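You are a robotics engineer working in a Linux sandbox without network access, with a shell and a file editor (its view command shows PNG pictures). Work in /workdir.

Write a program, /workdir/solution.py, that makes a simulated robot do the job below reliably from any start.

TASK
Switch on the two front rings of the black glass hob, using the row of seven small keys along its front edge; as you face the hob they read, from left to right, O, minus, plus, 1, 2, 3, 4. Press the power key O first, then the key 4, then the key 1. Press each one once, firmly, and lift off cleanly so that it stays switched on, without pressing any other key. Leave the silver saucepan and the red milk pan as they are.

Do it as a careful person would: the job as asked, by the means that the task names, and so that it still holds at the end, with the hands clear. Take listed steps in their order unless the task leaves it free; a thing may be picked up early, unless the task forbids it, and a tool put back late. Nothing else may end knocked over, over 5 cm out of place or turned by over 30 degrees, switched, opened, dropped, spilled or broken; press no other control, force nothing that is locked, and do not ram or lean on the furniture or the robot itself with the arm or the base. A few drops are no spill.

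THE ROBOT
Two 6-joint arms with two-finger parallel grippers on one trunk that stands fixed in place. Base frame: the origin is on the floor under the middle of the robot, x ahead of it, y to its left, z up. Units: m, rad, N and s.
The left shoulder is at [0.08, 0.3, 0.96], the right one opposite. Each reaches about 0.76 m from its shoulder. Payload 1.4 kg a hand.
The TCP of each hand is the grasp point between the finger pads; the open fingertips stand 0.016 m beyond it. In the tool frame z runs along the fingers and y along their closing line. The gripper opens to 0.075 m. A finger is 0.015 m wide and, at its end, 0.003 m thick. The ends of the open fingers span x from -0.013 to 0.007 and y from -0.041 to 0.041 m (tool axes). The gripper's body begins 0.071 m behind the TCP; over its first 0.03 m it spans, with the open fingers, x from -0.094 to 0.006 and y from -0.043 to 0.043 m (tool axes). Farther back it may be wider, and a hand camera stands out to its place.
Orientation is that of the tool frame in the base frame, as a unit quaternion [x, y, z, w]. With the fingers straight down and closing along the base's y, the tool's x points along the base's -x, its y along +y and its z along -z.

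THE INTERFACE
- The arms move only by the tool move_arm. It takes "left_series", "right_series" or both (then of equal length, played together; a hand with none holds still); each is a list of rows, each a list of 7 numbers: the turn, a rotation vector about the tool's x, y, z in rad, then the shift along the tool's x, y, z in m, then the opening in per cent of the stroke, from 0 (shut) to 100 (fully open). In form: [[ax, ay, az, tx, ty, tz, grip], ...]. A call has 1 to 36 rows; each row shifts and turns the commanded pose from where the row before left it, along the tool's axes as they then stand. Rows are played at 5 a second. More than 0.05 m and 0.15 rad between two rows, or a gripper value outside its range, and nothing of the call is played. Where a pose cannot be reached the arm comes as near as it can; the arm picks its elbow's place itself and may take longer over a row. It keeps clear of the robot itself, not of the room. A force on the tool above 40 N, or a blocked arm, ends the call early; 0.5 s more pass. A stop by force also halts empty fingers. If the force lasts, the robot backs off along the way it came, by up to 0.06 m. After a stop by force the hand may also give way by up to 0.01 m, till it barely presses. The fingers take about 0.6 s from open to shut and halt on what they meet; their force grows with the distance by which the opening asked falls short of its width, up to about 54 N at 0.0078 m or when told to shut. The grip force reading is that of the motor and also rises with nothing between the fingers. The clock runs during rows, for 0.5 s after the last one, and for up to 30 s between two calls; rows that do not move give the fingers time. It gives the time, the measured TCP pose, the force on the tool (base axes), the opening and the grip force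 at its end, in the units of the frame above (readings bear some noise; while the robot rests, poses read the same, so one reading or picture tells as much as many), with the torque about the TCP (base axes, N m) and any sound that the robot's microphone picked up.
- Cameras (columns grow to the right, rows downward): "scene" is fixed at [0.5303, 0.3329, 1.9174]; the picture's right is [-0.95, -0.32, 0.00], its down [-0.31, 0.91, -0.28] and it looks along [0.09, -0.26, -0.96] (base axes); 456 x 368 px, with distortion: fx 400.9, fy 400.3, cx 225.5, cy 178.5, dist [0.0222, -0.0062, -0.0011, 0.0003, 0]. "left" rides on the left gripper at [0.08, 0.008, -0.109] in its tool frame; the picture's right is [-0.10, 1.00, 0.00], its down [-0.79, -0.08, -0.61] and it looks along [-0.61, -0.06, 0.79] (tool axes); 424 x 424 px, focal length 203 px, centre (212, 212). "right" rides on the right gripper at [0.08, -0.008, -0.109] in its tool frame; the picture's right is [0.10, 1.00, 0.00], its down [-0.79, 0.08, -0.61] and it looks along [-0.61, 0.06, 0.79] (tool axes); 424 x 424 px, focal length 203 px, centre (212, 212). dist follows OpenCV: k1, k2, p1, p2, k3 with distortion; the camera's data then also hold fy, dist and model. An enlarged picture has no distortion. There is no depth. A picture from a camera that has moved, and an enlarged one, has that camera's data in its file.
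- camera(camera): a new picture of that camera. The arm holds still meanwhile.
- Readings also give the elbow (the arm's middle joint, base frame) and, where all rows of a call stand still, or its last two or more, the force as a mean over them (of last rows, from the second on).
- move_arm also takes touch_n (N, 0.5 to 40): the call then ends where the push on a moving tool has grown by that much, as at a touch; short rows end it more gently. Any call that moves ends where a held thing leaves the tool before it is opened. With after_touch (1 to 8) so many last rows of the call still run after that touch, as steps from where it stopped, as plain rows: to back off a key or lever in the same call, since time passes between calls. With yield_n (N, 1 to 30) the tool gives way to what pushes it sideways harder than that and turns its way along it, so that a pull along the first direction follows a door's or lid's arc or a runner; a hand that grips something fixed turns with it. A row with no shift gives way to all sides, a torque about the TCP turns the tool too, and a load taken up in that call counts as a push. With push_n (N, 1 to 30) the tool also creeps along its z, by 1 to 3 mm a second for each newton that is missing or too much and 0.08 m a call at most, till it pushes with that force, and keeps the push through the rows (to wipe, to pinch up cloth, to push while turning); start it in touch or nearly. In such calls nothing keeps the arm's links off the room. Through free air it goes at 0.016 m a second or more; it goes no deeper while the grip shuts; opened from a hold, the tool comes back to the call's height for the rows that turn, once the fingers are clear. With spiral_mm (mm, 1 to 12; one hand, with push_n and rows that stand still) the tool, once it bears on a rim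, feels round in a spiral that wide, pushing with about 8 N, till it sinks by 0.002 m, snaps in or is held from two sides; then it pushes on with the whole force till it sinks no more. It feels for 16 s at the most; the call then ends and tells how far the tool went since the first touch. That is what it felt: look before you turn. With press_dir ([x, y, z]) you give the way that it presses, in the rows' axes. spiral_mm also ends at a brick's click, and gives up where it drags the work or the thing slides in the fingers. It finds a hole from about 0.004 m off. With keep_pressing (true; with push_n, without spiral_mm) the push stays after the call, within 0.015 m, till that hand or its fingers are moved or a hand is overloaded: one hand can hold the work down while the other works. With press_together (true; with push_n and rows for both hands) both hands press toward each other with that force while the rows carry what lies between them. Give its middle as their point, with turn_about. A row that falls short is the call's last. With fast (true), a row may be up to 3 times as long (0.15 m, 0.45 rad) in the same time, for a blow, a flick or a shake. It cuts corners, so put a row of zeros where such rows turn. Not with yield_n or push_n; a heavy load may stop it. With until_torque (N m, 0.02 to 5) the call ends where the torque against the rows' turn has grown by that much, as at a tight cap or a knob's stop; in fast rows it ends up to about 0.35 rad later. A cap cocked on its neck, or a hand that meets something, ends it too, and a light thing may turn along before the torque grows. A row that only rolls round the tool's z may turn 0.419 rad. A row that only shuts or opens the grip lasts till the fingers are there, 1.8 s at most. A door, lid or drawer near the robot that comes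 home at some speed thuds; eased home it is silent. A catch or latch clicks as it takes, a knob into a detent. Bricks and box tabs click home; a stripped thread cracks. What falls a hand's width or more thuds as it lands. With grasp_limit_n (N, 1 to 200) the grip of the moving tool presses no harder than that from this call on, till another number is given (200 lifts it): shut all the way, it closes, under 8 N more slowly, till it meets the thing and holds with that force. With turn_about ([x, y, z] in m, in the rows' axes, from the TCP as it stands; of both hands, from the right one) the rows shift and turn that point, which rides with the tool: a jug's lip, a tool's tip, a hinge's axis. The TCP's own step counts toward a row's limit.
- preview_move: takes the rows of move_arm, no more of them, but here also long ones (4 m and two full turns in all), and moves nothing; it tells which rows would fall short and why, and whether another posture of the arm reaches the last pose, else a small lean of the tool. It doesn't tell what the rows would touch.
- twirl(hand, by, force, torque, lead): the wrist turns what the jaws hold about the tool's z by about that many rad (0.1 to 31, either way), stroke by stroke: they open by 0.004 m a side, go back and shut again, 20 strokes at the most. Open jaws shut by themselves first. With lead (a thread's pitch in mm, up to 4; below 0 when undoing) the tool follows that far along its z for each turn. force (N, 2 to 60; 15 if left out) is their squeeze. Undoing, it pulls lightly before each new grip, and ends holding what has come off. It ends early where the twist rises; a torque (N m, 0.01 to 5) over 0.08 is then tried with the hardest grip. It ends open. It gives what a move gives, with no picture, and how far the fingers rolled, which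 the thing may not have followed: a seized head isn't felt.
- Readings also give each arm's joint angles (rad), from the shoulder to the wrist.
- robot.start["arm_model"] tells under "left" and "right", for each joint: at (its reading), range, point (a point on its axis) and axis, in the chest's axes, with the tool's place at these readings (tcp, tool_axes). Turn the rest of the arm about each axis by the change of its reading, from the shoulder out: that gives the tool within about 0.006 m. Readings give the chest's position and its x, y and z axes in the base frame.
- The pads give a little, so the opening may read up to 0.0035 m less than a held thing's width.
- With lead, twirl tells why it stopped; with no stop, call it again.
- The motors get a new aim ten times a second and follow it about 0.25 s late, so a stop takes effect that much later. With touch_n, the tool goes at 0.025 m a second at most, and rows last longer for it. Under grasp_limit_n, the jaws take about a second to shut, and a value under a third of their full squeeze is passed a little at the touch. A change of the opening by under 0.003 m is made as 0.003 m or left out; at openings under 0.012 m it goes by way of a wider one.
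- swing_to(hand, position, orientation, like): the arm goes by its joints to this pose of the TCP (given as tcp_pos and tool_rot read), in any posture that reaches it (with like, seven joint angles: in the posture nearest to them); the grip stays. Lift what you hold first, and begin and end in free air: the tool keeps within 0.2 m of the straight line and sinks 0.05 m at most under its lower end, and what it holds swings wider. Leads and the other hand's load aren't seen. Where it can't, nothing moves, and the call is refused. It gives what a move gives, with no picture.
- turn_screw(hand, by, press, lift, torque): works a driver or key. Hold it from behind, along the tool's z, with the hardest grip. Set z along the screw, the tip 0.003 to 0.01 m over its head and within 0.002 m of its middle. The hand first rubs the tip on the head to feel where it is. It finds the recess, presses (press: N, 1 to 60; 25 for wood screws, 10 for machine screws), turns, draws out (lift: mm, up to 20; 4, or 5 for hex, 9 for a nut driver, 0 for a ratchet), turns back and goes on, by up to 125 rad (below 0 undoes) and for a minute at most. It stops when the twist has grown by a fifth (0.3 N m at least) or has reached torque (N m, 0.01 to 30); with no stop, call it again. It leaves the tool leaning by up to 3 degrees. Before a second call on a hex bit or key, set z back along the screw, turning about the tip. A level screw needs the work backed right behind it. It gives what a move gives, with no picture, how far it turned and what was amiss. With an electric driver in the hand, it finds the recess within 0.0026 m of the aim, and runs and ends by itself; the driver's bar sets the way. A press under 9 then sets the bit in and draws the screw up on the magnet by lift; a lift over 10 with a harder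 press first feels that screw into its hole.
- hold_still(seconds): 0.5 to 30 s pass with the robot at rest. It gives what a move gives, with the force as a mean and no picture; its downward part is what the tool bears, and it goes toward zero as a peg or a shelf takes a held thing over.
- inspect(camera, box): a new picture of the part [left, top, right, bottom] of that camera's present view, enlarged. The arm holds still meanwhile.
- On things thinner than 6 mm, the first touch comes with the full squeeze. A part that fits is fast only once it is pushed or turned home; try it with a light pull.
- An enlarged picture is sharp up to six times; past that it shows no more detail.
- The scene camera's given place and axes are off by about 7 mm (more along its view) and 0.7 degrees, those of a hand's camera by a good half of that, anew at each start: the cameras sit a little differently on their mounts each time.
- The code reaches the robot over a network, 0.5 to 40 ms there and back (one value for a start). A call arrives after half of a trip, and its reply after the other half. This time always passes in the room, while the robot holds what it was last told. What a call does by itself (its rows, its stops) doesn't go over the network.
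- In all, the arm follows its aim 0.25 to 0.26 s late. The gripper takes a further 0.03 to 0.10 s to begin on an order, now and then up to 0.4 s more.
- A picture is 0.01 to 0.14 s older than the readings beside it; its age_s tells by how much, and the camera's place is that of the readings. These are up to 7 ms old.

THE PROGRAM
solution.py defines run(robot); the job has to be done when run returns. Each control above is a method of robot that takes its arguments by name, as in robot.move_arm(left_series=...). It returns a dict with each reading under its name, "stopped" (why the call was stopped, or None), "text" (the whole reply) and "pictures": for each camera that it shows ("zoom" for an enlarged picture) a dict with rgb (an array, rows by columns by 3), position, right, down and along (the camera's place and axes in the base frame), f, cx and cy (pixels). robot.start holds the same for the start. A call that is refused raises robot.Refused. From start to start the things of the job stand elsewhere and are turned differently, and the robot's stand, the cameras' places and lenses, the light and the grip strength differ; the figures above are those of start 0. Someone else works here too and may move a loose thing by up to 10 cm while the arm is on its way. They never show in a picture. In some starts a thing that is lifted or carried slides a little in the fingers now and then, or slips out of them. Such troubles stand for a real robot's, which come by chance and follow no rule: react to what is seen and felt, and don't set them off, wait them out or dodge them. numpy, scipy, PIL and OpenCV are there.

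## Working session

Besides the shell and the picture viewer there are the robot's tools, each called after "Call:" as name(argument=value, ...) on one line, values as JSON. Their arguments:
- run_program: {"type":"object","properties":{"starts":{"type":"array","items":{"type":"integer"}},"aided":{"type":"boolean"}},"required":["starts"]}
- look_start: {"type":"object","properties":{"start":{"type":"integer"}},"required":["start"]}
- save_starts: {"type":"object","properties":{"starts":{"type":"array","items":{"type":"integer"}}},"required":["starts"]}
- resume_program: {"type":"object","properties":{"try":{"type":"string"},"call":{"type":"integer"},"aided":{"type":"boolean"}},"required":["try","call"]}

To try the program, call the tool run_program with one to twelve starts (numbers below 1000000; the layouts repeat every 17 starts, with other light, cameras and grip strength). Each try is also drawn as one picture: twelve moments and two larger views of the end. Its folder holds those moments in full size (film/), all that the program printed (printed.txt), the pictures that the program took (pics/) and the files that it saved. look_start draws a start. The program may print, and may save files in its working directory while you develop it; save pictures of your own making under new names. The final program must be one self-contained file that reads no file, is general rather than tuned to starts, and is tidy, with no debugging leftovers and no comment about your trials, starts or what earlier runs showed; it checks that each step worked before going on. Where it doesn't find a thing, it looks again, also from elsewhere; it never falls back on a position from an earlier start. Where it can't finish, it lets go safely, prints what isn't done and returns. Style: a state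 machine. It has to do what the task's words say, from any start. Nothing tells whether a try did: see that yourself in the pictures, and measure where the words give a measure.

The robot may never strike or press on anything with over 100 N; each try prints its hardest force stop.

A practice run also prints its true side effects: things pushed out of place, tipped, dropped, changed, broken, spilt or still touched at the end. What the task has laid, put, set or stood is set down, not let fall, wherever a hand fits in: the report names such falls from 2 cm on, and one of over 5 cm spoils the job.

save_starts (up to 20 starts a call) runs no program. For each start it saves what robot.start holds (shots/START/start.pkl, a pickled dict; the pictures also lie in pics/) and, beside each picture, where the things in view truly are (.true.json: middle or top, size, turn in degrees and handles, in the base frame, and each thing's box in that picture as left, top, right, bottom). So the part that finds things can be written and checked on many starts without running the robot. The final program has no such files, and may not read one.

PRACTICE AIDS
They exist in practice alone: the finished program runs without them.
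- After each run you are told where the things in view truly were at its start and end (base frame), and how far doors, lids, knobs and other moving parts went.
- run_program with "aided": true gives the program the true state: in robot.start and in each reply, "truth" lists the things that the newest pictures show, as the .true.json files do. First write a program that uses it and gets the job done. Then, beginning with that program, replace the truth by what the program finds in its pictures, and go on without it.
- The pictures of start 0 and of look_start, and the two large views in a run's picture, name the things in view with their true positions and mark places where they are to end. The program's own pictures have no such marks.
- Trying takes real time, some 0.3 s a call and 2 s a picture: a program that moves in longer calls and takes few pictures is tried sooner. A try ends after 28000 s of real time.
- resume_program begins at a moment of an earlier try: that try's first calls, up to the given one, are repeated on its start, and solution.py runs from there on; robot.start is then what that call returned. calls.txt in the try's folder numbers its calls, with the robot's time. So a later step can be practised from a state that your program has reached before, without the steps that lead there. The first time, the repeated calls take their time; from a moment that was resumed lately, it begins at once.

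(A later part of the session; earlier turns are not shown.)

Call:
run_program(starts=[0])

```text
start 0: the program ran to its end; ended at 105 s after 109 calls; force stops 0; side effects: none; picture: runs/008_start0/film.png
truly, at the start (base frame, m): hob power key middle [0.554, 0.258, 0.911], slid to -0.0 (shut 0.0, open 0.002); hob four zone key middle [0.554, -0.002, 0.911], slid to -0.0 (shut 0.0, open 0.002); hob one zone key middle [0.554, 0.118, 0.911], slid to -0.0 (shut 0.0, open 0.002); hob two zone key middle [0.554, 0.078, 0.911], slid to -0.0 (shut 0.0, open 0.002); hob three zone key middle [0.554, 0.038, 0.911], slid to -0.0 (shut 0.0, open 0.002); hob plus key middle [0.554, 0.178, 0.911], slid to -0.0 (shut 0.0, open 0.002); hob minus key middle [0.554, 0.218, 0.911], slid to -0.0 (shut 0.0, open 0.002); milk pan middle [0.647, 0.047, 0.962], turned -178.0 degrees; saucepan middle [0.798, 0.256, 0.97], turned 0.0 degrees; oven function knob middle [0.498, 0.276, 0.8], turned to -0.0 degrees (shut 0.0, open 180.0); oven temperature knob middle [0.498, -0.022, 0.8], turned to -0.0 degrees (shut 0.0, open 260.0); oven manual middle [0.735, 0.515, 0.915], turned 42.0 degrees; fridge door middle [0.527, -0.665, 1.065], turned to 0.0 degrees (shut 0.0, open 100.0); oven door middle [0.517, 0.128, 0.509], turned to -0.0 degrees (shut 0.0, open 86.0)
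truly, at the end (base frame, m): hob power key middle [0.554, 0.258, 0.911], slid to -0.0 (shut 0.0, open 0.002); hob four zone key middle [0.554, -0.002, 0.911], slid to -0.0 (shut 0.0, open 0.002); hob one zone key middle [0.554, 0.118, 0.911], slid to -0.0 (shut 0.0, open 0.002); hob two zone key middle [0.554, 0.078, 0.911], slid to -0.0 (shut 0.0, open 0.002); hob three zone key middle [0.554, 0.038, 0.911], slid to -0.0 (shut 0.0, open 0.002); hob plus key middle [0.554, 0.178, 0.911], slid to -0.0 (shut 0.0, open 0.002); hob minus key middle [0.554, 0.218, 0.911], slid to -0.0 (shut 0.0, open 0.002); milk pan middle [0.647, 0.047, 0.962], turned -178.0 degrees; saucepan middle [0.798, 0.256, 0.97], turned 0.0 degrees; oven function knob middle [0.498, 0.276, 0.8], turned to -0.0 degrees (shut 0.0, open 180.0); oven temperature knob middle [0.498, -0.022, 0.8], turned to -0.0 degrees (shut 0.0, open 260.0); fridge door middle [0.527, -0.665, 1.065], turned to 0.0 degrees (shut 0.0, open 100.0)
truly, parts that move: hob power key slides from 0 (shut) to 2 (open) mm: -0 at the start, -0 to 1.4 on the way, -0 at the end; hob four zone key slides from 0 (shut) to 2 (open) mm: -0 at the start, -0 to 0.8 on the way, -0 at the end; hob one zone key slides from 0 (shut) to 2 (open) mm: -0 at the start, -0 to 1.2 on the way, -0 at the end; hob two zone key slides from 0 (shut) to 2 (open) mm: -0 at the start, -0 to -0 on the way, -0 at the end; hob three zone key slides from 0 (shut) to 2 (open) mm: -0 at the start, -0 to -0 on the way, -0 at the end; hob plus key slides from 0 (shut) to 2 (open) mm: -0 at the start, -0 to -0 on the way, -0 at the end; hob minus key slides from 0 (shut) to 2 (open) mm: -0 at the start, -0 to -0 on the way, -0 at the end; oven function knob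 turns from 0 (shut) to 180 (open) degrees: -0 at the start, -0 to -0 on the way, -0 at the end
key O clicked
press: the fingertips came down beside key 4
key 4 clicked
ring 4 glows
key 1 clicked
ring 1 glows
done: both front rings are on and the hands are clear
```

```bash
cd /workdir; cut -c1-170 runs/008_start0/dbg.txt | grep -v " rim " | sed -n 1,200p | awk '/PLAN O/{skip=1} /PLAN 4/{skip=0} !skip'
```

```text
   mv 1 l tip [360.2 300.2 888. ] lag [ 2.9  0.  -1.4] rot [-0.  -0.1 -0. ] F [7.1 0.8 1.1]
   mv 2 l tip [ 286.8  299.6 1038.1] lag [-0.1 -0.4 -3.2] rot [ 0.   0.4 -0.1] F [ 0.3  0.2 -2.6]
   mv 3 r tip [ 359.6 -296.8  884.7] lag [ 1.3  0.9 -3.7] rot [-0.   0.2  0. ] F [6.1 0.4 1.2]
   mv 4 r tip [ 290.5 -301.7 1041.2] lag [ 1.7 -0.8 -2.5] rot [-0.1 -0.1 -0. ] F [ 0.3  1.2 -0.7]
   fit 6 f1074 3:0.84 O:0.92 2:0.90 -:0.90 4:0.89 +:0.88 1:0.87 rot [-0.1 -0.   0.2]
HOB [560.6 260.3 913.2] [560.6 260.3 913.3]
   handle 8 milk pan 182 1.11 2nd 0.19
   handle 9 saucepan 0 1.03 2nd 0.16
   mount [ 5.4  1.5 -3.9] 0.84
   mv 12 l tip [ 285.8  298.7 1039.7] lag [-1.2 -1.3 -1.7] rot [ 0.   0.2 -0.1] F [-0.3  0.9 -1.5]
PLAN 4 right (30 42 75) room 2.2 score 5.1 away [-7.1 -0.   7.1] 2
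   mv 39 r tip [441.7  -8.5 987.1] lag [-2.4 -3.3 -1.1] rot [-0.3  0.4 -0. ] F [-4.2 -3.3 -1.7]
   mv 41 r tip [494.9  -2.9 987.4] lag [-1.6 -0.5  0.5] rot [-0.2 -0.3 -0.4] F [-4.3 -1.3 -1.4]
   fit 42 f736 3:0.81 4:0.86 2:0.86 rot [ 2.3 -1.3 -0.5]
   sight 4 key [556.3   3.1 922.5] key-tip [ 61.4   6.  -64.9]
   mv 44 r tip [529.1   2.9 959.6] lag [-3.3 -0.6  0.1] rot [-0.1  0.1 -0.3] F [-5.9 -2.3 -1.7]
   fit 45 f662 2:0.89 4:0.87 3:0.82 rot [ 2.2 -1.1 -0.7]
   sight 4 key [555.6   2.9 921.5] key-tip [ 26.6   0.  -38.1]
   mv 47 r tip [554.9   1.7 934.4] lag [-3.9 -1.8  1. ] rot [-0.1  0.5 -0.1] F [-4.4 -1.5 -0.3]
   fit 48 f590 2:0.88 4:0.87 3:0.82 rot [ 1.9 -1.  -0.9]
   sight 4 key [555.    2.5 920.9] key-tip [  0.    0.8 -13.5]
   mv 49 r tip [561.4   5.7 919.4] lag [ 2.3  1.9 14.3] rot [ 0.8 -1.1 -0. ] F [-0.4 -0.2  2.9]
   mv 50 r tip [563.4   8.2 917.4] lag [ 4.1  4.2 24.1] rot [ 1.7 -1.8  0.4] F [ 1.2 -0.2  6.6]
   fit 51 f556 4:0.87 3:0.82 2:0.76 rot [ 1.5 -0.7 -1.6]
   sight 4 key [553.9   3.5 919.4] key-tip [-9.5 -4.7  2. ]
   mv 52 r tip [557.    3.6 929.2] lag [-1.8  0.2 -9.2] rot [-0.  1.  0.] F [-1.1 -0.8 -2.7]
SETBACK press the fingertips came down beside key 4
   mv 54 r tip [470.8   3.1 950.3] lag [ 0.3 -0.  -5.6] rot [-0.4  0.8  0.2] F [5.8 2.2 1.3]
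   mv 55 r tip [419.5   4.5 949.7] lag [ 1.1  1.  -2.7] rot [-0.7  0.5  0.3] F [ 3.   1.1 -0.1]
   mv 56 r tip [ 291.  -300.5 1040.3] lag [ 2.1  0.4 -2.4] rot [-0.   0.1 -0. ] F [ 0.8  1.3 -1.6]
   handle 58 milk pan 182 1.11 2nd 0.18
   handle 59 saucepan 0 1.03 2nd 0.13
PLAN 4 right (45 48 30) room 2.2 score 5.0 away [-9.7 -0.   2.4] 2
   mv 62 r tip [414.7  -2.4 954.3] lag [ 0.2 -5.1 -1.3] rot [-0.6  0.2  0. ] F [-2.9 -3.  -1.5]
   mv 64 r tip [466.5   7.4 956.7] lag [-0.1 -1.   2.1] rot [ 0.  -0.3 -0.2] F [-4.6 -1.8 -1.6]
   fit 65 f718 2:0.76 4:0.85 rot [ 2.   0.  -0.6]
   fit 66 f365 2:0.83 4:0.92 1:0.81 +:0.67 3:0.62 rot [ 2.1  0.  -0.4]
   sight 4 key [554.4   2.7 921.8] key-tip [ 88.   -4.7 -35. ]
   mv 68 r tip [519.8   3.9 943.6] lag [0.  0.2 3.1] rot [ 0.1 -0.8 -0.3] F [-4.9 -2.2 -1.1]
   fit 69 f668 2:0.79 4:0.87 3:0.75 rot [ 2.1  0.1 -0.1]
   sight 4 key [554.9   2.5 920.4] key-tip [ 35.2  -1.4 -23.2]
   mv 71 r tip [555.3   2.2 933.5] lag [ 0.5 -0.2  4.3] rot [ 0.  -0.6 -0.1] F [-4.3 -1.4 -1.6]
   fit 72 f633 3:0.81 2:0.75 4:0.74 rot [2.2 0.2 0.2]
   fit 73 f336 2:0.80 3:0.88 4:0.81 1:0.60 rot [ 2.1  0.3 -0.2]
   sight 4 key [554.7   2.5 919.5] key-tip [ -0.6   0.4 -14. ]
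   !! 74 move_arm heard: click
   mv 74 r tip [560.2   6.  918.4] lag [ 5.   3.3 18. ] rot [ 1.  -2.1  0.3] F [1.4 0.7 4.7]
   mv 75 r tip [563.4   8.2 917.3] lag [ 7.9  5.3 26.6] rot [ 1.9 -3.3  0.5] F [1.8 0.4 6.1]
   mv 76 r tip [554.4   2.3 931. ] lag [-0.2 -0.1 -3.1] rot [0.1 0.2 0.2] F [-3.  -1.4 -1.5]
   mv 78 r tip [468.2   0.7 946.2] lag [ 2.  -1.2 -5.5] rot [-0.6  0.6  0.2] F [5.8 3.4 0.4]
   mv 79 r tip [416.8   1.7 949.6] lag [ 2.6 -1.6 -4.5] rot [-0.6  0.8  0.1] F [5.2 2.3 1.6]
   mv 80 r tip [ 289.1 -298.5 1040.6] lag [ 1.4 -0.1 -4. ] rot [-0.1  0.  -0. ] F [-2.8  2.2 -5.2]
   glow 81 4 True
   handle 83 milk pan 182 1.11 2nd 0.19
   handle 84 saucepan 0 1.03 2nd 0.14
PLAN 1 left (-30 35 -30) room 2.5 score 5.6 away [-8.9 -0.   4.5] 1
   mv 87 l tip [469.7 125.3 971.4] lag [-1.7  2.7  0.8] rot [0.6 0.1 0.3] F [-3.8  1.9 -1.5]
   fit 88 f598 +:0.82 2:0.88 1:0.85 rot [0.4 0.9 0.3]
   sight 1 key [555.7 119.1 911.5] key-tip [ 86.   -6.2 -60. ]
   mv 90 l tip [519.7 116.5 940.2] lag [-5.3  0.2  1.4] rot [0.5 0.7 0. ] F [-4.2  0.5 -1.5]
   fit 91 f507 +:0.82 1:0.85 2:0.84 rot [0.4 0.8 0.5]
   sight 1 key [555.9 119.1 911.6] key-tip [ 36.2   2.6 -28.5]
   mv 93 l tip [559.4 118.7 925.2] lag [-2.1 -0.1  2.9] rot [-0.  -0.1  0.1] F [-6.   1.3 -1.3]
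   fit 94 f433 +:0.84 1:0.87 2:0.70 rot [0.3 0.9 0.4]
   sight 1 key [555.4 117.4 911.7] key-tip [ -3.9  -1.3 -13.5]
   mv 95 l tip [558.9 118.  924.7] lag [0.5 0.3 3.5] rot [-0.  -0.1 -0. ] F [ 1.8 -1.7  1.2]
   fit 96 f431 +:0.84 1:0.86 2:0.70 rot [0.4 0.8 0.5]
   sight 1 key [554.9 116.7 912.1] key-tip [ -3.9  -1.3 -12.6]
   mv 97 l tip [553.6 118.2 916.5] lag [-1.2  1.4 -4.1] rot [ 0.3  0.9 -0.1] F [ 4.1 -0.9  0.4]
   fit 98 f359 +:0.82 1:0.88 3:0.69 2:0.67 rot [0.6 0.8 0.8]
   sight 1 key [555.  115.8 912.3] key-tip [ 1.3 -2.4 -4.2]
   mv 99 l tip [554.6 117.  921.2] lag [-1.4  2.1 -5.6] rot [ 0.2  0.7 -0.1] F [-1.3  0.8 -1.4]
   fit 100 f437 +:0.83 1:0.87 2:0.70 rot [0.6 0.8 0.6]
   sight 1 key [554.5 115.  912.5] key-tip [-0.1 -2.  -8.8]
   !! 101 move_arm heard: click
   mv 101 l tip [557.9 115.4 910.4] lag [1.5 0.7 7.2] rot [-0.2 -0.5 -0.1] F [ 3.6 -0.5  3.7]
   mv 102 l tip [561.2 113.7 909.6] lag [ 4.5 -0.9 16.3] rot [-0.8 -1.7 -0.2] F [3.6 0.1 5.7]
   mv 103 l tip [555.  115.9 928.6] lag [-1.2  1.1 -3.3] rot [-0.2  0.2 -0.2] F [-3.1  1.  -1.7]
   mv 105 l tip [479.2 114.5 970.3] lag [ 3.5  0.  -1.9] rot [-0.3 -0.1 -0.3] F [ 8.4 -1.4  2. ]
   mv 106 l tip [ 289.2  302.  1044.8] lag [2.5 2.  2.9] rot [-0.1 -0.7  0. ] F [ 1.3 -1.8  3.4]
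   glow 107 1 True
   glow 108 1 True
   glow 109 4 True
cpu 17.666690738
```

View /workdir/runs/008_start0/film.png

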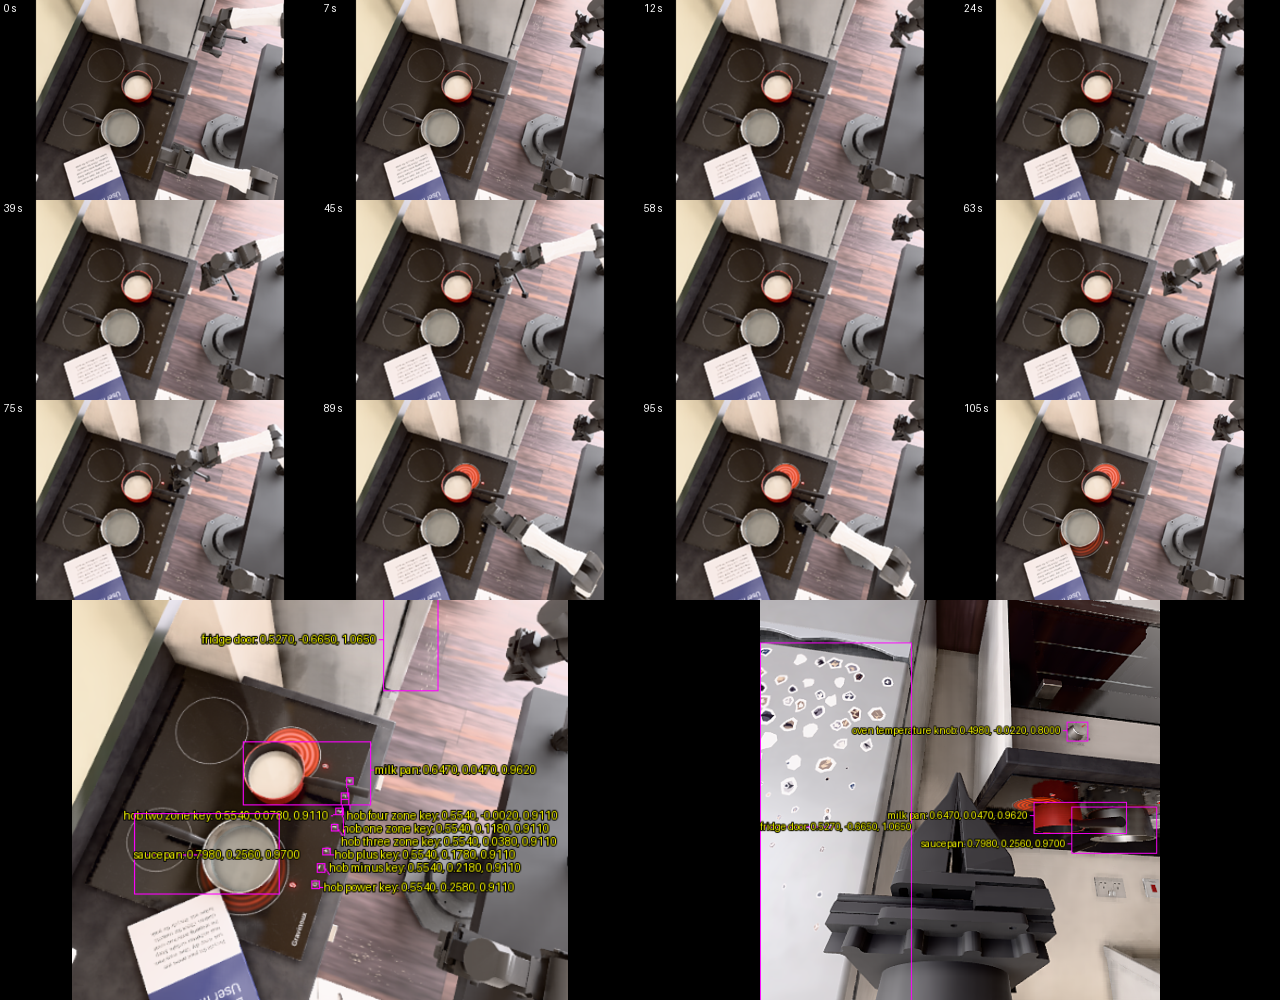

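```bash
cd /workdir && ls && wc -l src/* && cat src/a_head.py src/b_geom.py src/g_arm.py
```

```text
dev
pics
runs
shots
solution.py
src
start0
   46 src/a_head.py
   98 src/b_geom.py
  129 src/c_row.py
  104 src/d_pans.py
   47 src/e_mount.py
  251 src/f_plan.py
  126 src/g_arm.py
  298 src/h_job.py
 1099 total
"""Switch on the hob's two front rings by pressing its keys O, 4 and 1.

The scene camera finds the row of keys and the two pans.  For each key a hand
pose is chosen that keeps clear of the pans and their handles, the hand camera
steers the shut fingertips over the key, and the press is confirmed by the
key's click and by the glow of its ring.

Hob frame: origin on top of the key O, x towards the back, y to the left, z up.
"""
import itertools
from collections import namedtuple

import cv2
import numpy as np
from scipy.optimize import least_squares
from scipy.spatial.transform import Rotation

UP = np.array([0.0, 0.0, 1.0])

# The hob.
KEY_OFFSETS = {"O": 0.0, "-": 0.04, "+": 0.08, "1": 0.14, "2": 0.18, "3": 0.22, "4": 0.26}
KEYS = {name: np.array([0.0, -offset, 0.0]) for name, offset in KEY_OFFSETS.items()}
ROW = np.array(list(KEYS.values()))
TO_PRESS = ("O", "4", "1")
USUAL_HOB_HEIGHT = 0.913
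GLASS_Z = -0.002
WORKTOP_EDGE_X = -0.068
Ring = namedtuple("Ring", "centre radius lamp")
RINGS = {"1": Ring((0.168, 0.018), 0.105, (0.047, 0.018)),
         "4": Ring((0.159, -0.277), 0.075, (0.066, -0.277))}

# The keys' legends as pen strokes in mm (right, up) from the key's middle.
LEGENDS = {
    "O": [[(3.6 * np.cos(a) - 0.6, 3.5 * np.sin(a) + 0.1) for a in np.linspace(0, 2 * np.pi, 21)]],
    "-": [[(-3.3, 2.0), (2.2, 2.0), (2.2, 4.0), (-3.3, 4.0), (-3.3, 2.0)], [(-3.3, 3.0), (2.2, 3.0)]],
    "+": [[(-3.9, 0.8), (2.7, 0.8)], [(-0.6, 4.2), (-0.6, -2.5)]],
    "1": [[(-2.7, 2.9), (-0.1, 4.4), (-0.1, -3.2)], [(-2.8, -3.3), (2.2, -3.3)]],
    "2": [[(-2.8, 2.8), (-1.9, 4.1), (-0.3, 4.4), (1.4, 3.9), (1.8, 2.4), (0.9, 0.9),
           (-2.2, -1.8), (-2.9, -3.2), (2.1, -3.2)]],
    "3": [[(-2.7, 3.0), (-1.7, 4.2), (0.0, 4.4), (1.6, 3.7), (1.8, 2.2), (0.6, 0.8), (-0.9, 0.6),
           (0.6, 0.5), (2.0, -0.6), (2.0, -2.2), (0.8, -3.2), (-1.2, -3.2), (-2.8, -2.0)]],
    "4": [[(1.2, -3.5), (1.2, 4.6), (0.6, 4.5), (-3.2, -1.4), (2.7, -1.4)]],
}

SIDES = {"left": 1, "right": -1}
STAND_OFF = 0.09


# ---------------------------------------------------------------- geometry

class Pose:
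    """A rigid transform: a rotation matrix and a shift."""

    def __init__(self, rot, pos):
        self.rot = np.asarray(rot, float)
        self.pos = np.asarray(pos, float)

    def __call__(self, points):
        return np.asarray(points) @ self.rot.T + self.pos

    def local(self, points):
        return (np.asarray(points) - self.pos) @ self.rot

    def __matmul__(self, other):
        return Pose(self.rot @ other.rot, self(other.pos))

    def inverse(self):
        return Pose(self.rot.T, -self.pos @ self.rot)

    def shifted(self, shift):
        return Pose(self.rot, self.pos + shift)

    def nudged(self, change, pivot):
        """Turned about pivot by the rotation vector change[:3], shifted by change[3:]."""
        turn = Rotation.from_rotvec(change[:3]).as_matrix()
        return Pose(turn @ self.rot, pivot + turn @ (self.pos - pivot) + change[3:])


def turn_z(angle):
    return Rotation.from_rotvec(angle * UP).as_matrix()


def length(vectors):
    return np.linalg.norm(vectors, axis=-1)


def unit(vectors):
    return vectors / np.maximum(length(vectors), 1e-9)[..., None]


def heading(angles):
    angles = np.asarray(angles, float)
    return np.stack([np.cos(angles), np.sin(angles), np.zeros_like(angles)], -1)


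def plane_grid(xs, ys, z):
    x, y = np.meshgrid(xs, ys, indexing="ij")
    return np.stack([x, y, np.full_like(x, z)], -1)


def peaks(score, count, spacing):
    """The indices of the highest local maxima of a 2-D array, best first."""
    score = score.astype(np.float32)
    tops = np.argwhere(score >= cv2.dilate(score, np.ones((spacing, spacing), np.uint8)))
    return tops[np.argsort(-score[tuple(tops.T)])[:count]]


class View:
    """A picture together with its camera."""

    def __init__(self, picture):
        self.rgb = np.asarray(picture["rgb"], np.float32)
        self.white = self.rgb.min(axis=2)
        axes = np.column_stack([picture[name] for name in ("right", "down", "along")])
        self.camera = Pose(Rotation.from_matrix(axes).as_matrix(), picture["position"])
        self.focal = np.array([picture["f"], picture.get("fy", picture["f"])])
        self.centre = np.array([picture["cx"], picture["cy"]]) - 0.5
        self.dist = picture.get("dist", np.zeros(5))
        self.size = np.array(self.white.shape[::-1])

    def project(self, points):
        local = self.camera.local(points)
        x, y = np.moveaxis(local[..., :2] / np.maximum(local[..., 2:], 1e-3), -1, 0)
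        k1, k2, p1, p2, k3 = self.dist
        r2 = np.minimum(x * x + y * y, 2.0)
        gain = 1 + r2 * (k1 + r2 * (k2 + r2 * k3))
        bent = [x * gain + 2 * p1 * x * y + p2 * (r2 + 2 * x * x),
                y * gain + 2 * p2 * x * y + p1 * (r2 + 2 * y * y)]
        return self.centre + self.focal * np.stack(bent, -1)

    def shows(self, points):
        pixels = self.project(points)
        return np.all((pixels >= 0) & (pixels <= self.size - 1), axis=-1)

    def sample(self, image, points):
        """The image's values at a 2-D array of points in space."""
        pixels = np.clip(self.project(points), -1e4, 1e4).astype(np.float32)
        return cv2.remap(image, pixels, None, cv2.INTER_LINEAR, borderMode=cv2.BORDER_REPLICATE)

    def box_around(self, points, border):
        pixels = self.project(np.reshape(points, (-1, 3)))
        low = np.clip(pixels.min(axis=0) - border, 0, self.size - 40)
        high = np.clip(pixels.max(axis=0) + border, low + 40, self.size)
        return [int(round(value)) for value in (*low, *high)]


# ---------------------------------------------------------------- driving an arm

class Setback(Exception):
    """A step did not work out; the hand withdraws and the key is tried afresh."""


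class Link:
    """Passes calls on to the robot and counts the clicks that its microphone reports."""

    def __init__(self, robot):
        self.robot = robot
        self.clicks = 0

    def call(self, control, **arguments):
        try:
            reply = getattr(self.robot, control)(**arguments)
        except self.robot.Refused as refusal:
            raise Setback(f"{control} was refused ({refusal})") from refusal
        self.clicks += sum(line.count("click") for line in reply["text"].splitlines()
                           if line.startswith("heard"))
        return reply

    def picture(self, camera):
        return View(self.call("camera", camera=camera)["pictures"][camera])

    def close_up(self, camera, box):
        return View(self.call("inspect", camera=camera, box=box)["pictures"]["zoom"])


class Arm:
    """One arm: its commanded pose (aim), its measured pose, and its hand camera."""

    def __init__(self, link, side, start):
        self.link, self.side = link, side
        chest = Pose(np.transpose(start["chest axes"]), start["chest position"])
        self.linkage = Linkage(start["arm_model"][side], chest)
        self.read(start)
        self.aim = self.pose
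        self.grip = 100.0
        self.first_picture = start["pictures"][side]
        self.first_sighting = (View(self.first_picture), self.pose, self.gap)
        self.camera_on_hand = self.pose.inverse() @ self.first_sighting[0].camera
        self.mount_error = None

    def read(self, reply):
        rot = Rotation.from_quat(reply[f"{self.side}_tool_rot"]).as_matrix()
        self.pose = Pose(rot, reply[f"{self.side}_tcp_pos"])
        self.force = np.array(reply[f"{self.side}_force"])
        self.gap = reply[f"{self.side}_finger_gap"]

    def waiting_pose(self, outward=0.0):
        """A pose in front of the worktop that leaves the scene camera a free view."""
        place = np.array([0.29, SIDES[self.side] * (0.3 + outward), 1.04 + outward])
        return hand_at(hand_rotation(0.0, 0.6, 0.0), place)

    def fingertip(self):
        return self.pose(lowest_point(self.pose.rot))

    def rows_through(self, aims, step, turn):
        rots, places = trace([self.aim] + aims, step, turn)
        back = rots[:-1].transpose(0, 2, 1)
        turns = Rotation.from_matrix(back @ rots[1:]).as_rotvec()
        shifts = np.einsum("nij,nj->ni", back, np.diff(places, axis=0))
        return np.column_stack([turns, shifts, np.full(len(turns), self.grip)]).tolist()

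    def can_reach(self, poses):
        rows = self.rows_through(poses, 0.05, 0.15)[:36]
        reply = self.link.call("preview_move", **{f"{self.side}_series": rows})
        return "every row is in reach" in reply["text"]

    def command(self, aim, step, rest=0):
        """Move the commanded pose straight to aim, then rest for so many rows."""
        rows = self.rows_through([aim], step, 0.1) + [[0.0] * 6 + [self.grip]] * rest
        for first in range(0, len(rows), 36):
            reply = self.link.call("move_arm", **{f"{self.side}_series": rows[first:first + 36]})
            self.read(reply)
            if reply["stopped"] or "out of reach" in reply["text"]:
                self.aim = self.pose
                raise Setback(reply["stopped"] or f"the {self.side} arm fell short of its pose")
        self.aim = aim

    def go(self, goal, step=0.025, rest=2):
        """Bring the measured pose to goal, allowing for how far the arm now sags from its aim."""
        aim = Pose(goal.rot @ self.pose.rot.T @ self.aim.rot, goal.pos + self.aim.pos - self.pose.pos)
        if length(aim.pos - goal.pos) > 0.025:
            aim = goal
        self.command(aim, step, rest)
        if length(self.pose.pos - goal.pos) > 0.03:
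            raise Setback(f"something holds the {self.side} arm back")

        self.grip = opening
        self.command(self.aim, 0.01, rest=2)

    def whole_view(self):
        """The hand camera's present view, for choosing a part of it to enlarge."""
        view = View(self.first_picture)
        view.camera = self.pose @ self.camera_on_hand
        return view

    def look_at(self, points, border):
        """A close-up of the points, with the camera at its calibrated place."""
        view = self.link.close_up(self.side, self.whole_view().box_around(points, border))
        if self.mount_error is not None:
            view.camera = view.camera.shifted(self.pose.rot @ self.mount_error)
        return view

    def make_ready(self):
        """Calibrate the camera against the open fingers, then shut them into one pointer."""
        if self.mount_error is None:
            view = self.look_at(self.pose([(0.006, y, z) for y in (-0.055, 0.055) for z in (-0.03, 0.02)]), 12)
            error, match = find_mount_error([self.first_sighting, (view, self.pose, self.gap)])
            self.mount_error = error if match > 0.5 else np.zeros(3)
        if self.grip > 0:
            self.set_grip(0.0)
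        if self.gap > 0.004:
            self.grip = 100.0
            raise Setback(f"the {self.side} fingers did not shut")

    def balls(self):
        """Centres and radii of balls that cover the hand and the forearm."""
        arm = self.linkage.solve(self.pose.rot, self.pose.pos)[1]
        return (np.concatenate([self.pose(HAND[:, :3]), arm]),
                np.concatenate([HAND[:, 3], np.full(len(arm), ARM_BALL_RADIUS)]))
```

```bash
cd /workdir && cat src/h_job.py dev/debug_tail.py dev/build.sh
```

```text
# ---------------------------------------------------------------- the job

TRIES_PER_KEY = 6
FIRM_DEPTH = 0.025
MOST_DEPTH = 0.09
MOST_FORCE = 30.0


class HobJob:
    """The state machine: each state is a method that returns the next state."""

    def __init__(self, robot):
        self.link = Link(robot)
        self.arms = {side: Arm(self.link, side, robot.start) for side in SIDES}
        self.scene = View(robot.start["pictures"]["scene"])
        self.hob_in_scene = None     # the hob as the scene camera places it
        self.hob_in_hand = None      # the hob as the working hand's camera places it
        self.hob = None              # the level hob that the arms steer by
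        self.pans = []
        self.to_press = list(TO_PRESS)
        self.unconfirmed = []
        self.tries = 0
        self.failed_plans = []
        self.plan = None
        self.arm = None              # the arm that is out at the hob, if any
        self.last_pressed = None

    @property
    def key(self):
        return self.to_press[0]

    def run(self):
        state = self.clear_view
        while state is not None:
            try:
                state = state()
            except Setback as setback:
                state = self.after_setback(state, setback)

    def after_setback(self, state, setback):
        print(f"{state.__name__}: {setback}")
        self.tries += 1
        if self.plan is not None and state != self.withdraw:
            self.failed_plans.append(self.plan)
        if self.tries > TRIES_PER_KEY + 2 or state == self.report:
            return self.report if state != self.report else None
        return self.withdraw if self.arm is not None else self.next_step

    # ---- states

    def clear_view(self):
        """Draw both hands back from the worktop, out of the scene camera's way."""
        for arm in self.arms.values():
            waiting = arm.waiting_pose()
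            if arm.pose.pos[0] > waiting.pos[0] + 0.05:
                arm.go(arm.pose.shifted((-0.04, 0.0, 0.02)), rest=0)
            arm.go(waiting)
        return self.next_step

    def next_step(self):
        self.plan = None
        if not self.to_press or self.tries >= TRIES_PER_KEY:
            return self.report
        return self.find_hob if self.hob is None else self.find_pans

    def find_hob(self):
        """Find the row of keys; if need be, with the arms elsewhere and with the hand cameras."""
        for outward in (0.0, 0.08):
            for arm in self.arms.values():
                if outward or length(arm.pose.pos - arm.waiting_pose().pos) > 0.04:
                    arm.go(arm.waiting_pose(outward))
            for camera in ("scene", *SIDES):
                fit = self.row_seen_by(camera)
                if fit is not None:
                    self.hob_in_scene = fit.hob
                    middle = fit.hob(ROW[3])
                    middle[2] = (middle[2] + USUAL_HOB_HEIGHT) / 2
                    rot = turn_z(np.arctan2(-fit.hob.rot[0, 1], fit.hob.rot[1, 1]))
                    self.hob = Pose(rot, middle - rot @ ROW[3])
                    return self.find_pans
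        raise Setback("the row of keys is nowhere to be seen")

    def find_pans(self):
        pans = self.look_for_pans()
        if None in pans:
            for arm in self.arms.values():
                arm.go(arm.waiting_pose(0.08 * (self.tries % 2 == 0)))
            pans = self.look_for_pans()
        if None in pans:
            raise Setback("a pan is nowhere to be seen")
        self.pans = [self.with_handle(pan) for pan in pans]
        return self.choose_plan

    def choose_plan(self):
        """Take the best way to the key that the robot, too, finds within reach."""
        plans = [plan for arm in self.arms.values() for plan in self.planner(arm).plans(self.key, arm.pose)]

        def rating(plan):
            return plan.score - 0.5 * sum(plan.side == old.side and np.allclose(plan.rot, old.rot, atol=0.2)
                                          for old in self.failed_plans)

        for plan in sorted(plans, key=rating, reverse=True):
            arm = self.arms[plan.side]
            if arm.can_reach(plan.route + [hand_at(plan.rot, self.hob(KEYS[self.key]) - FIRM_DEPTH * UP)]):
                arm.make_ready()
                self.plan, self.arm, self.hob_in_hand = plan, arm, None
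                return self.travel
        raise Setback(f"there is no free way to key {self.key}")

    def travel(self):
        """Go to the stand-off pose, short of the key and clear of the pans."""
        for pose in self.plan.route:
            if self.pans_have_moved():
                return self.withdraw
            self.arm.go(pose)
        return self.close_in

    def close_in(self):
        """Approach in two stages, looking at the keys and the pans before each."""
        for distance in (0.4 * STAND_OFF, 0.0):
            self.sight_key()
            if self.pans_have_moved():
                return self.withdraw
            self.arm.go(self.hover_pose().shifted(distance * self.plan.away), step=0.012)
        return self.take_aim

    def take_aim(self):
        """Steer the fingertips over the middle of the key."""
        for tolerance in (0.0015, 0.002, 0.0025, 0.003, 0.004):
            self.sight_key()
            miss = self.hob(KEYS[self.key]) + HOVER * UP - self.arm.fingertip()
            if length(miss[:2]) < tolerance and abs(miss[2]) < 0.006:
                return self.press
            self.arm.command(self.arm.aim.shifted(0.8 * miss), 0.004, rest=2)
        raise Setback(f"the fingertips do not settle over key {self.key}")

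    def press(self):
        """Push straight down until the key clicks, make the press firm, and lift off."""
        arm, key = self.arm, self.key
        hover, clicks = arm.aim, self.link.clicks
        touching = hover.shifted((self.hob(KEYS[key]) - arm.fingertip())[2] * UP)
        try:
            depth = 0.015
            arm.command(touching.shifted(-depth * UP), 0.004, rest=1)
            while self.link.clicks == clicks and depth < MOST_DEPTH and arm.force[2] < MOST_FORCE:
                if depth > FIRM_DEPTH:
                    self.check_on_key()
                depth += 0.012
                arm.command(touching.shifted(-depth * UP), 0.004, rest=1)
            if self.link.clicks > clicks:
                arm.command(touching.shifted(-max(FIRM_DEPTH, depth + 0.006) * UP), 0.004)
        finally:
            if self.link.clicks > clicks:
                print(f"key {key} clicked")
                self.last_pressed = self.to_press.pop(0)
                self.tries, self.failed_plans = 0, []
            arm.command(hover.shifted(0.005 * UP), 0.012, rest=1)
        if self.link.clicks == clicks:
            raise Setback(f"key {key} did not click")
        return self.withdraw

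    def withdraw(self):
        """Back out to the waiting pose along the roomiest way."""
        arm = self.arm
        self.pans_have_moved()
        for pose in self.planner(arm).way_out(arm.pose, arm.waiting_pose()):
            arm.go(pose, step=0.02, rest=0)
        self.arm = None
        return self.confirm

    def confirm(self):
        """See that the ring of the key just pressed glows; the power key has only its click."""
        key, self.last_pressed = self.last_pressed, None
        if key in RINGS:
            print(f"ring {key} glows" if self.ring_glows(key) else f"ring {key} is not seen to glow yet")
        return self.next_step

    def report(self):
        dark = [key for key in RINGS if key not in self.to_press and not self.ring_glows(key)]
        if self.to_press:
            print("NOT DONE: keys not pressed:", ", ".join(self.to_press))
        if dark:
            print("NOT DONE: pressed, but not seen to glow: ring", ", ".join(dark))
        if self.arm is not None:
            print(f"NOT DONE: the {self.arm.side} hand could not be drawn clear")
        if not (self.to_press or dark or self.arm):
            print("done: both front rings are on and the hands are clear")
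        return None

    # ---- looking

    def planner(self, arm):
        return Planner(arm.side, arm.linkage, self.hob, self.pans)

    def hover_pose(self):
        return hand_at(self.plan.rot, self.hob(KEYS[self.key]) + HOVER * UP)

    def row_seen_by(self, camera):
        """The best fit of the row of keys in that camera's view, or None if it is doubtful."""
        whole = self.link.picture(camera)
        guesses = guess_rows(whole)
        fits = []
        for guess in guesses:
            if not fits or not view.shows(guess(ROW)).all():
                view = self.link.close_up(camera, whole.box_around(guess(ROW), 22))
            fits.append(fit_row(view, guess, guess(ROW[3]), (0.01, 0.01, 0.03, 0.01, 0.01, 0.015)))
            if len(sure_keys(fits[-1])) >= 5:
                break
        best = max(fits, key=lambda fit: sum(mark.score - 0.6 for mark in fit.marks))
        return best if len(sure_keys(best)) >= 3 else None

    def sight_key(self):
        """Measure with the hand camera where the key lies from the fingertips."""
        arm, place = self.arm, KEYS[self.key]
        in_sight = self.planner(arm).keys_in_sight(arm.pose.rot[None], arm.pose.pos[None])[0][0]
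        nearest = ROW[np.argsort(length(ROW - place) + ~in_sight)[:4]]
        first_look = self.hob_in_hand is None
        prior = self.hob if first_look else self.hob_in_hand
        spread = (0.06,) * 3 + (0.012,) * 3 if first_look else (0.02,) * 3 + (0.004,) * 3
        for points, border in (([place, *nearest[:3]], 30), (ROW, 45)):
            view = arm.look_at(prior(points), border)
            fit = fit_row(view, prior, view.camera.pos, spread)
            sure = sure_keys(fit)
            if len(sure) >= 3 or (self.key in sure and (len(sure) >= 2 or not first_look)):
                self.hob_in_hand = fit.hob
                self.hob = self.hob.shifted(fit.hob(place) - self.hob(place))
                return
        raise Setback(f"the hand camera does not make out key {self.key}")

    def check_on_key(self):
        """Before pushing harder, see that the fingertips bear on the key and not on the glass."""
        self.sight_key()
        if length((self.hob(KEYS[self.key]) - self.arm.fingertip())[:2]) > 0.008:
            raise Setback(f"the fingertips came down beside key {self.key}")

    def scene_close_up(self, points):
        """A close-up of points in the hob frame, and a mask of the pixels that no arm covers."""
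        view = self.link.close_up("scene", self.scene.box_around(self.hob_in_scene(points), 4))
        visible = np.ones(view.white.shape, np.float32)
        for arm in self.arms.values():
            centres, radii = arm.balls()
            centres = self.hob_in_scene(self.hob.local(centres))
            sizes = view.focal[0] * (radii + 0.015) / length(centres - view.camera.pos)
            for (u, v), size in zip(view.project(centres), sizes):
                cv2.circle(visible, (int(u), int(v)), int(size), 0.0, -1)
        return view, visible

    def look_for_pans(self):
        """Each pan, as yet without its handle, or None where its rim is not made out."""
        view, visible = self.scene_close_up(plane_grid((-0.04, 0.42), (-0.44, 0.16), 0.06))
        rims = [find_rim(view, self.hob_in_scene, shape, visible) for shape in PAN_SHAPES]
        return [Pan(shape, centre, None) if score > 0.25 else None
                for shape, (centre, score) in zip(PAN_SHAPES, rims)]

    def with_handle(self, pan):
        """The pan with every direction in which its handle may well point."""
        yaws = np.radians(np.arange(360.0))
        ends = handle_line(pan.shape, pan.centre, yaws[::10], (1.0,))
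        view, visible = self.scene_close_up(ends)
        scores, seen = handle_scores(view, self.hob_in_scene, pan.shape, pan.centre, visible, yaws)
        tops = np.flatnonzero(scores >= np.max([np.roll(scores, n) for n in range(-8, 9)], axis=0))
        likely = tops[scores[tops] >= min(0.7 * scores.max(), scores.max() - 0.15)]
        if scores.max() < 0.45:
            likely = np.union1d(likely, 10 * np.flatnonzero(seen[::10] < 0.4))
        return pan._replace(handles=yaws[likely])

    def pans_have_moved(self):
        """Look at the pans again and take in any change."""
        moved = False
        for n, (old, new) in enumerate(zip(self.pans, self.look_for_pans())):
            if new is not None and length(new.centre - old.centre) > 0.006:
                print(f"the {old.shape.name} has been moved")
                self.pans[n], moved = self.with_handle(new), True
        self.tries += 0.5 * moved
        return moved

    def ring_glows(self, key):
        """Whether the ring or its display shows bright red where no pan hides it."""
        ring = RINGS[key]
        across = np.linspace(-1.0, 1.0, 60)
        square = plane_grid(across, across, 0.0)
        patches = ((*ring.centre, GLASS_Z) + ring.radius * square, (*ring.lamp, GLASS_Z) + 0.007 * square)
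        view, visible = self.scene_close_up(np.array(patches))
        camera = self.hob_in_scene.local(view.camera.pos)
        for patch, least_share in zip(patches, (0.01, 0.15)):
            rays = patch[..., None, :] + np.linspace(0, 0.14, 15)[:, None] * unit(camera - patch)[..., None, :]
            free = pan_distance(rays, self.pans).min(axis=-1) > 0.006
            red, green, _ = np.moveaxis(view.sample(view.rgb, self.hob_in_scene(patch)), -1, 0)
            glow = (red > 140) & (red > 1.5 * green) & free & (view.sample(visible, self.hob_in_scene(patch)) > 0)
            if glow.mean() > least_share:
                return True
        return False


def run(robot):
    HobJob(robot).run()


# ======== DEV ONLY ========
import pickle as _pk, time as _tm
np.set_printoptions(precision=1, suppress=True, linewidth=200)
_LOG = []
_f = open('dbg.txt', 'w')
def _p(*a):
    print(*a, file=_f, flush=True)
def _ypr(R):
    a = Rotation.from_matrix(R).as_euler('ZYZ', degrees=True); return '(%.0f %.0f %.0f)' % (a[0], 180 - a[1], a[2])
def _wrap(cls, name, after):
    old = getattr(cls, name) if cls else globals()[name]
    def new(*a, **k):
        r = old(*a, **k); after(r, *a, **k); return r
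    new.__name__ = name
    if cls: setattr(cls, name, new)
    else: globals()[name] = new
_N = [0]
def _call(r, self, control, **k):
    _N[0] += 1
    for l in r['text'].splitlines():
        if l.startswith('heard') or 'out of reach' in l or 'stopped' in l or (control == 'preview_move' and 'every row' not in l): _p('   !!', _N[0], control, l[:200])
_wrap(Link, 'call', _call)
_wrap(Arm, 'command', lambda r, s, aim, step, rest=0: _p('   mv', _N[0], s.side[0], 'tip', s.fingertip() * 1000, 'lag', (s.pose.pos - aim.pos) * 1000, 'rot', np.degrees(Rotation.from_matrix(s.pose.rot @ aim.rot.T).as_rotvec()), 'F', s.force))
def _fit(r, view, hob, pivot, spread):
    _LOG.append(('fit', _N[0], view.rgb.astype(np.uint8), view.camera.rot, view.camera.pos, view.focal, view.centre, hob.rot, hob.pos, pivot, spread))
    _p('   fit', _N[0], 'f%.0f' % view.focal[0], ' '.join('%s:%.2f' % (m.key, m.score) for m in r.marks), 'rot', np.degrees(Rotation.from_matrix(r.hob.rot).as_rotvec()))
_wrap(None, 'fit_row', _fit)
_wrap(None, 'find_rim', lambda r, v, h, sh, vis: _p('   rim', _N[0], sh.name, r[0][:2] * 1000, '%.2f' % r[1]))
def _hs(r, v, h, sh, c, vis, yaws):
    sc = r[0]; b = sc.argmax(); far = np.abs((np.arange(360) - b + 180) % 360 - 180) > 12
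    _p('   handle', _N[0], sh.name, b, '%.2f 2nd %.2f' % (sc[b], sc[far].max()))
_wrap(None, 'handle_scores', _hs)
_wrap(None, 'find_mount_error', lambda r, s: _p('   mount', r[0] * 1000, '%.2f' % r[1]))
_wrap(HobJob, 'sight_key', lambda r, s: _p('   sight', s.key, 'key', s.hob(KEYS[s.key]) * 1000, 'key-tip', (s.hob(KEYS[s.key]) - s.arm.fingertip()) * 1000))
_wrap(HobJob, 'choose_plan', lambda r, s: _p('PLAN', s.key, s.plan.side, _ypr(s.plan.rot), 'room %.1f score %.1f' % (s.plan.room, s.plan.score), 'away', s.plan.away * 10, len(s.plan.route)))
_wrap(HobJob, 'find_hob', lambda r, s: _p('HOB', s.hob.pos * 1000, s.hob_in_scene.pos * 1000))
_wrap(HobJob, 'after_setback', lambda r, s, st, e: _p('SETBACK', st.__name__, e))
_wrap(HobJob, 'ring_glows', lambda r, s, k: _p('   glow', _N[0], k, r))
def run(robot):
    t = _tm.process_time()
    try: HobJob(robot).run()
    finally:
        _p('cpu', _tm.process_time() - t); _pk.dump(_LOG, open('log.pkl', 'wb'))
cd /workdir; cat src/[a-z]_*.py > dev/sol.py; cat dev/sol.py dev/debug_tail.py > solution.py
```

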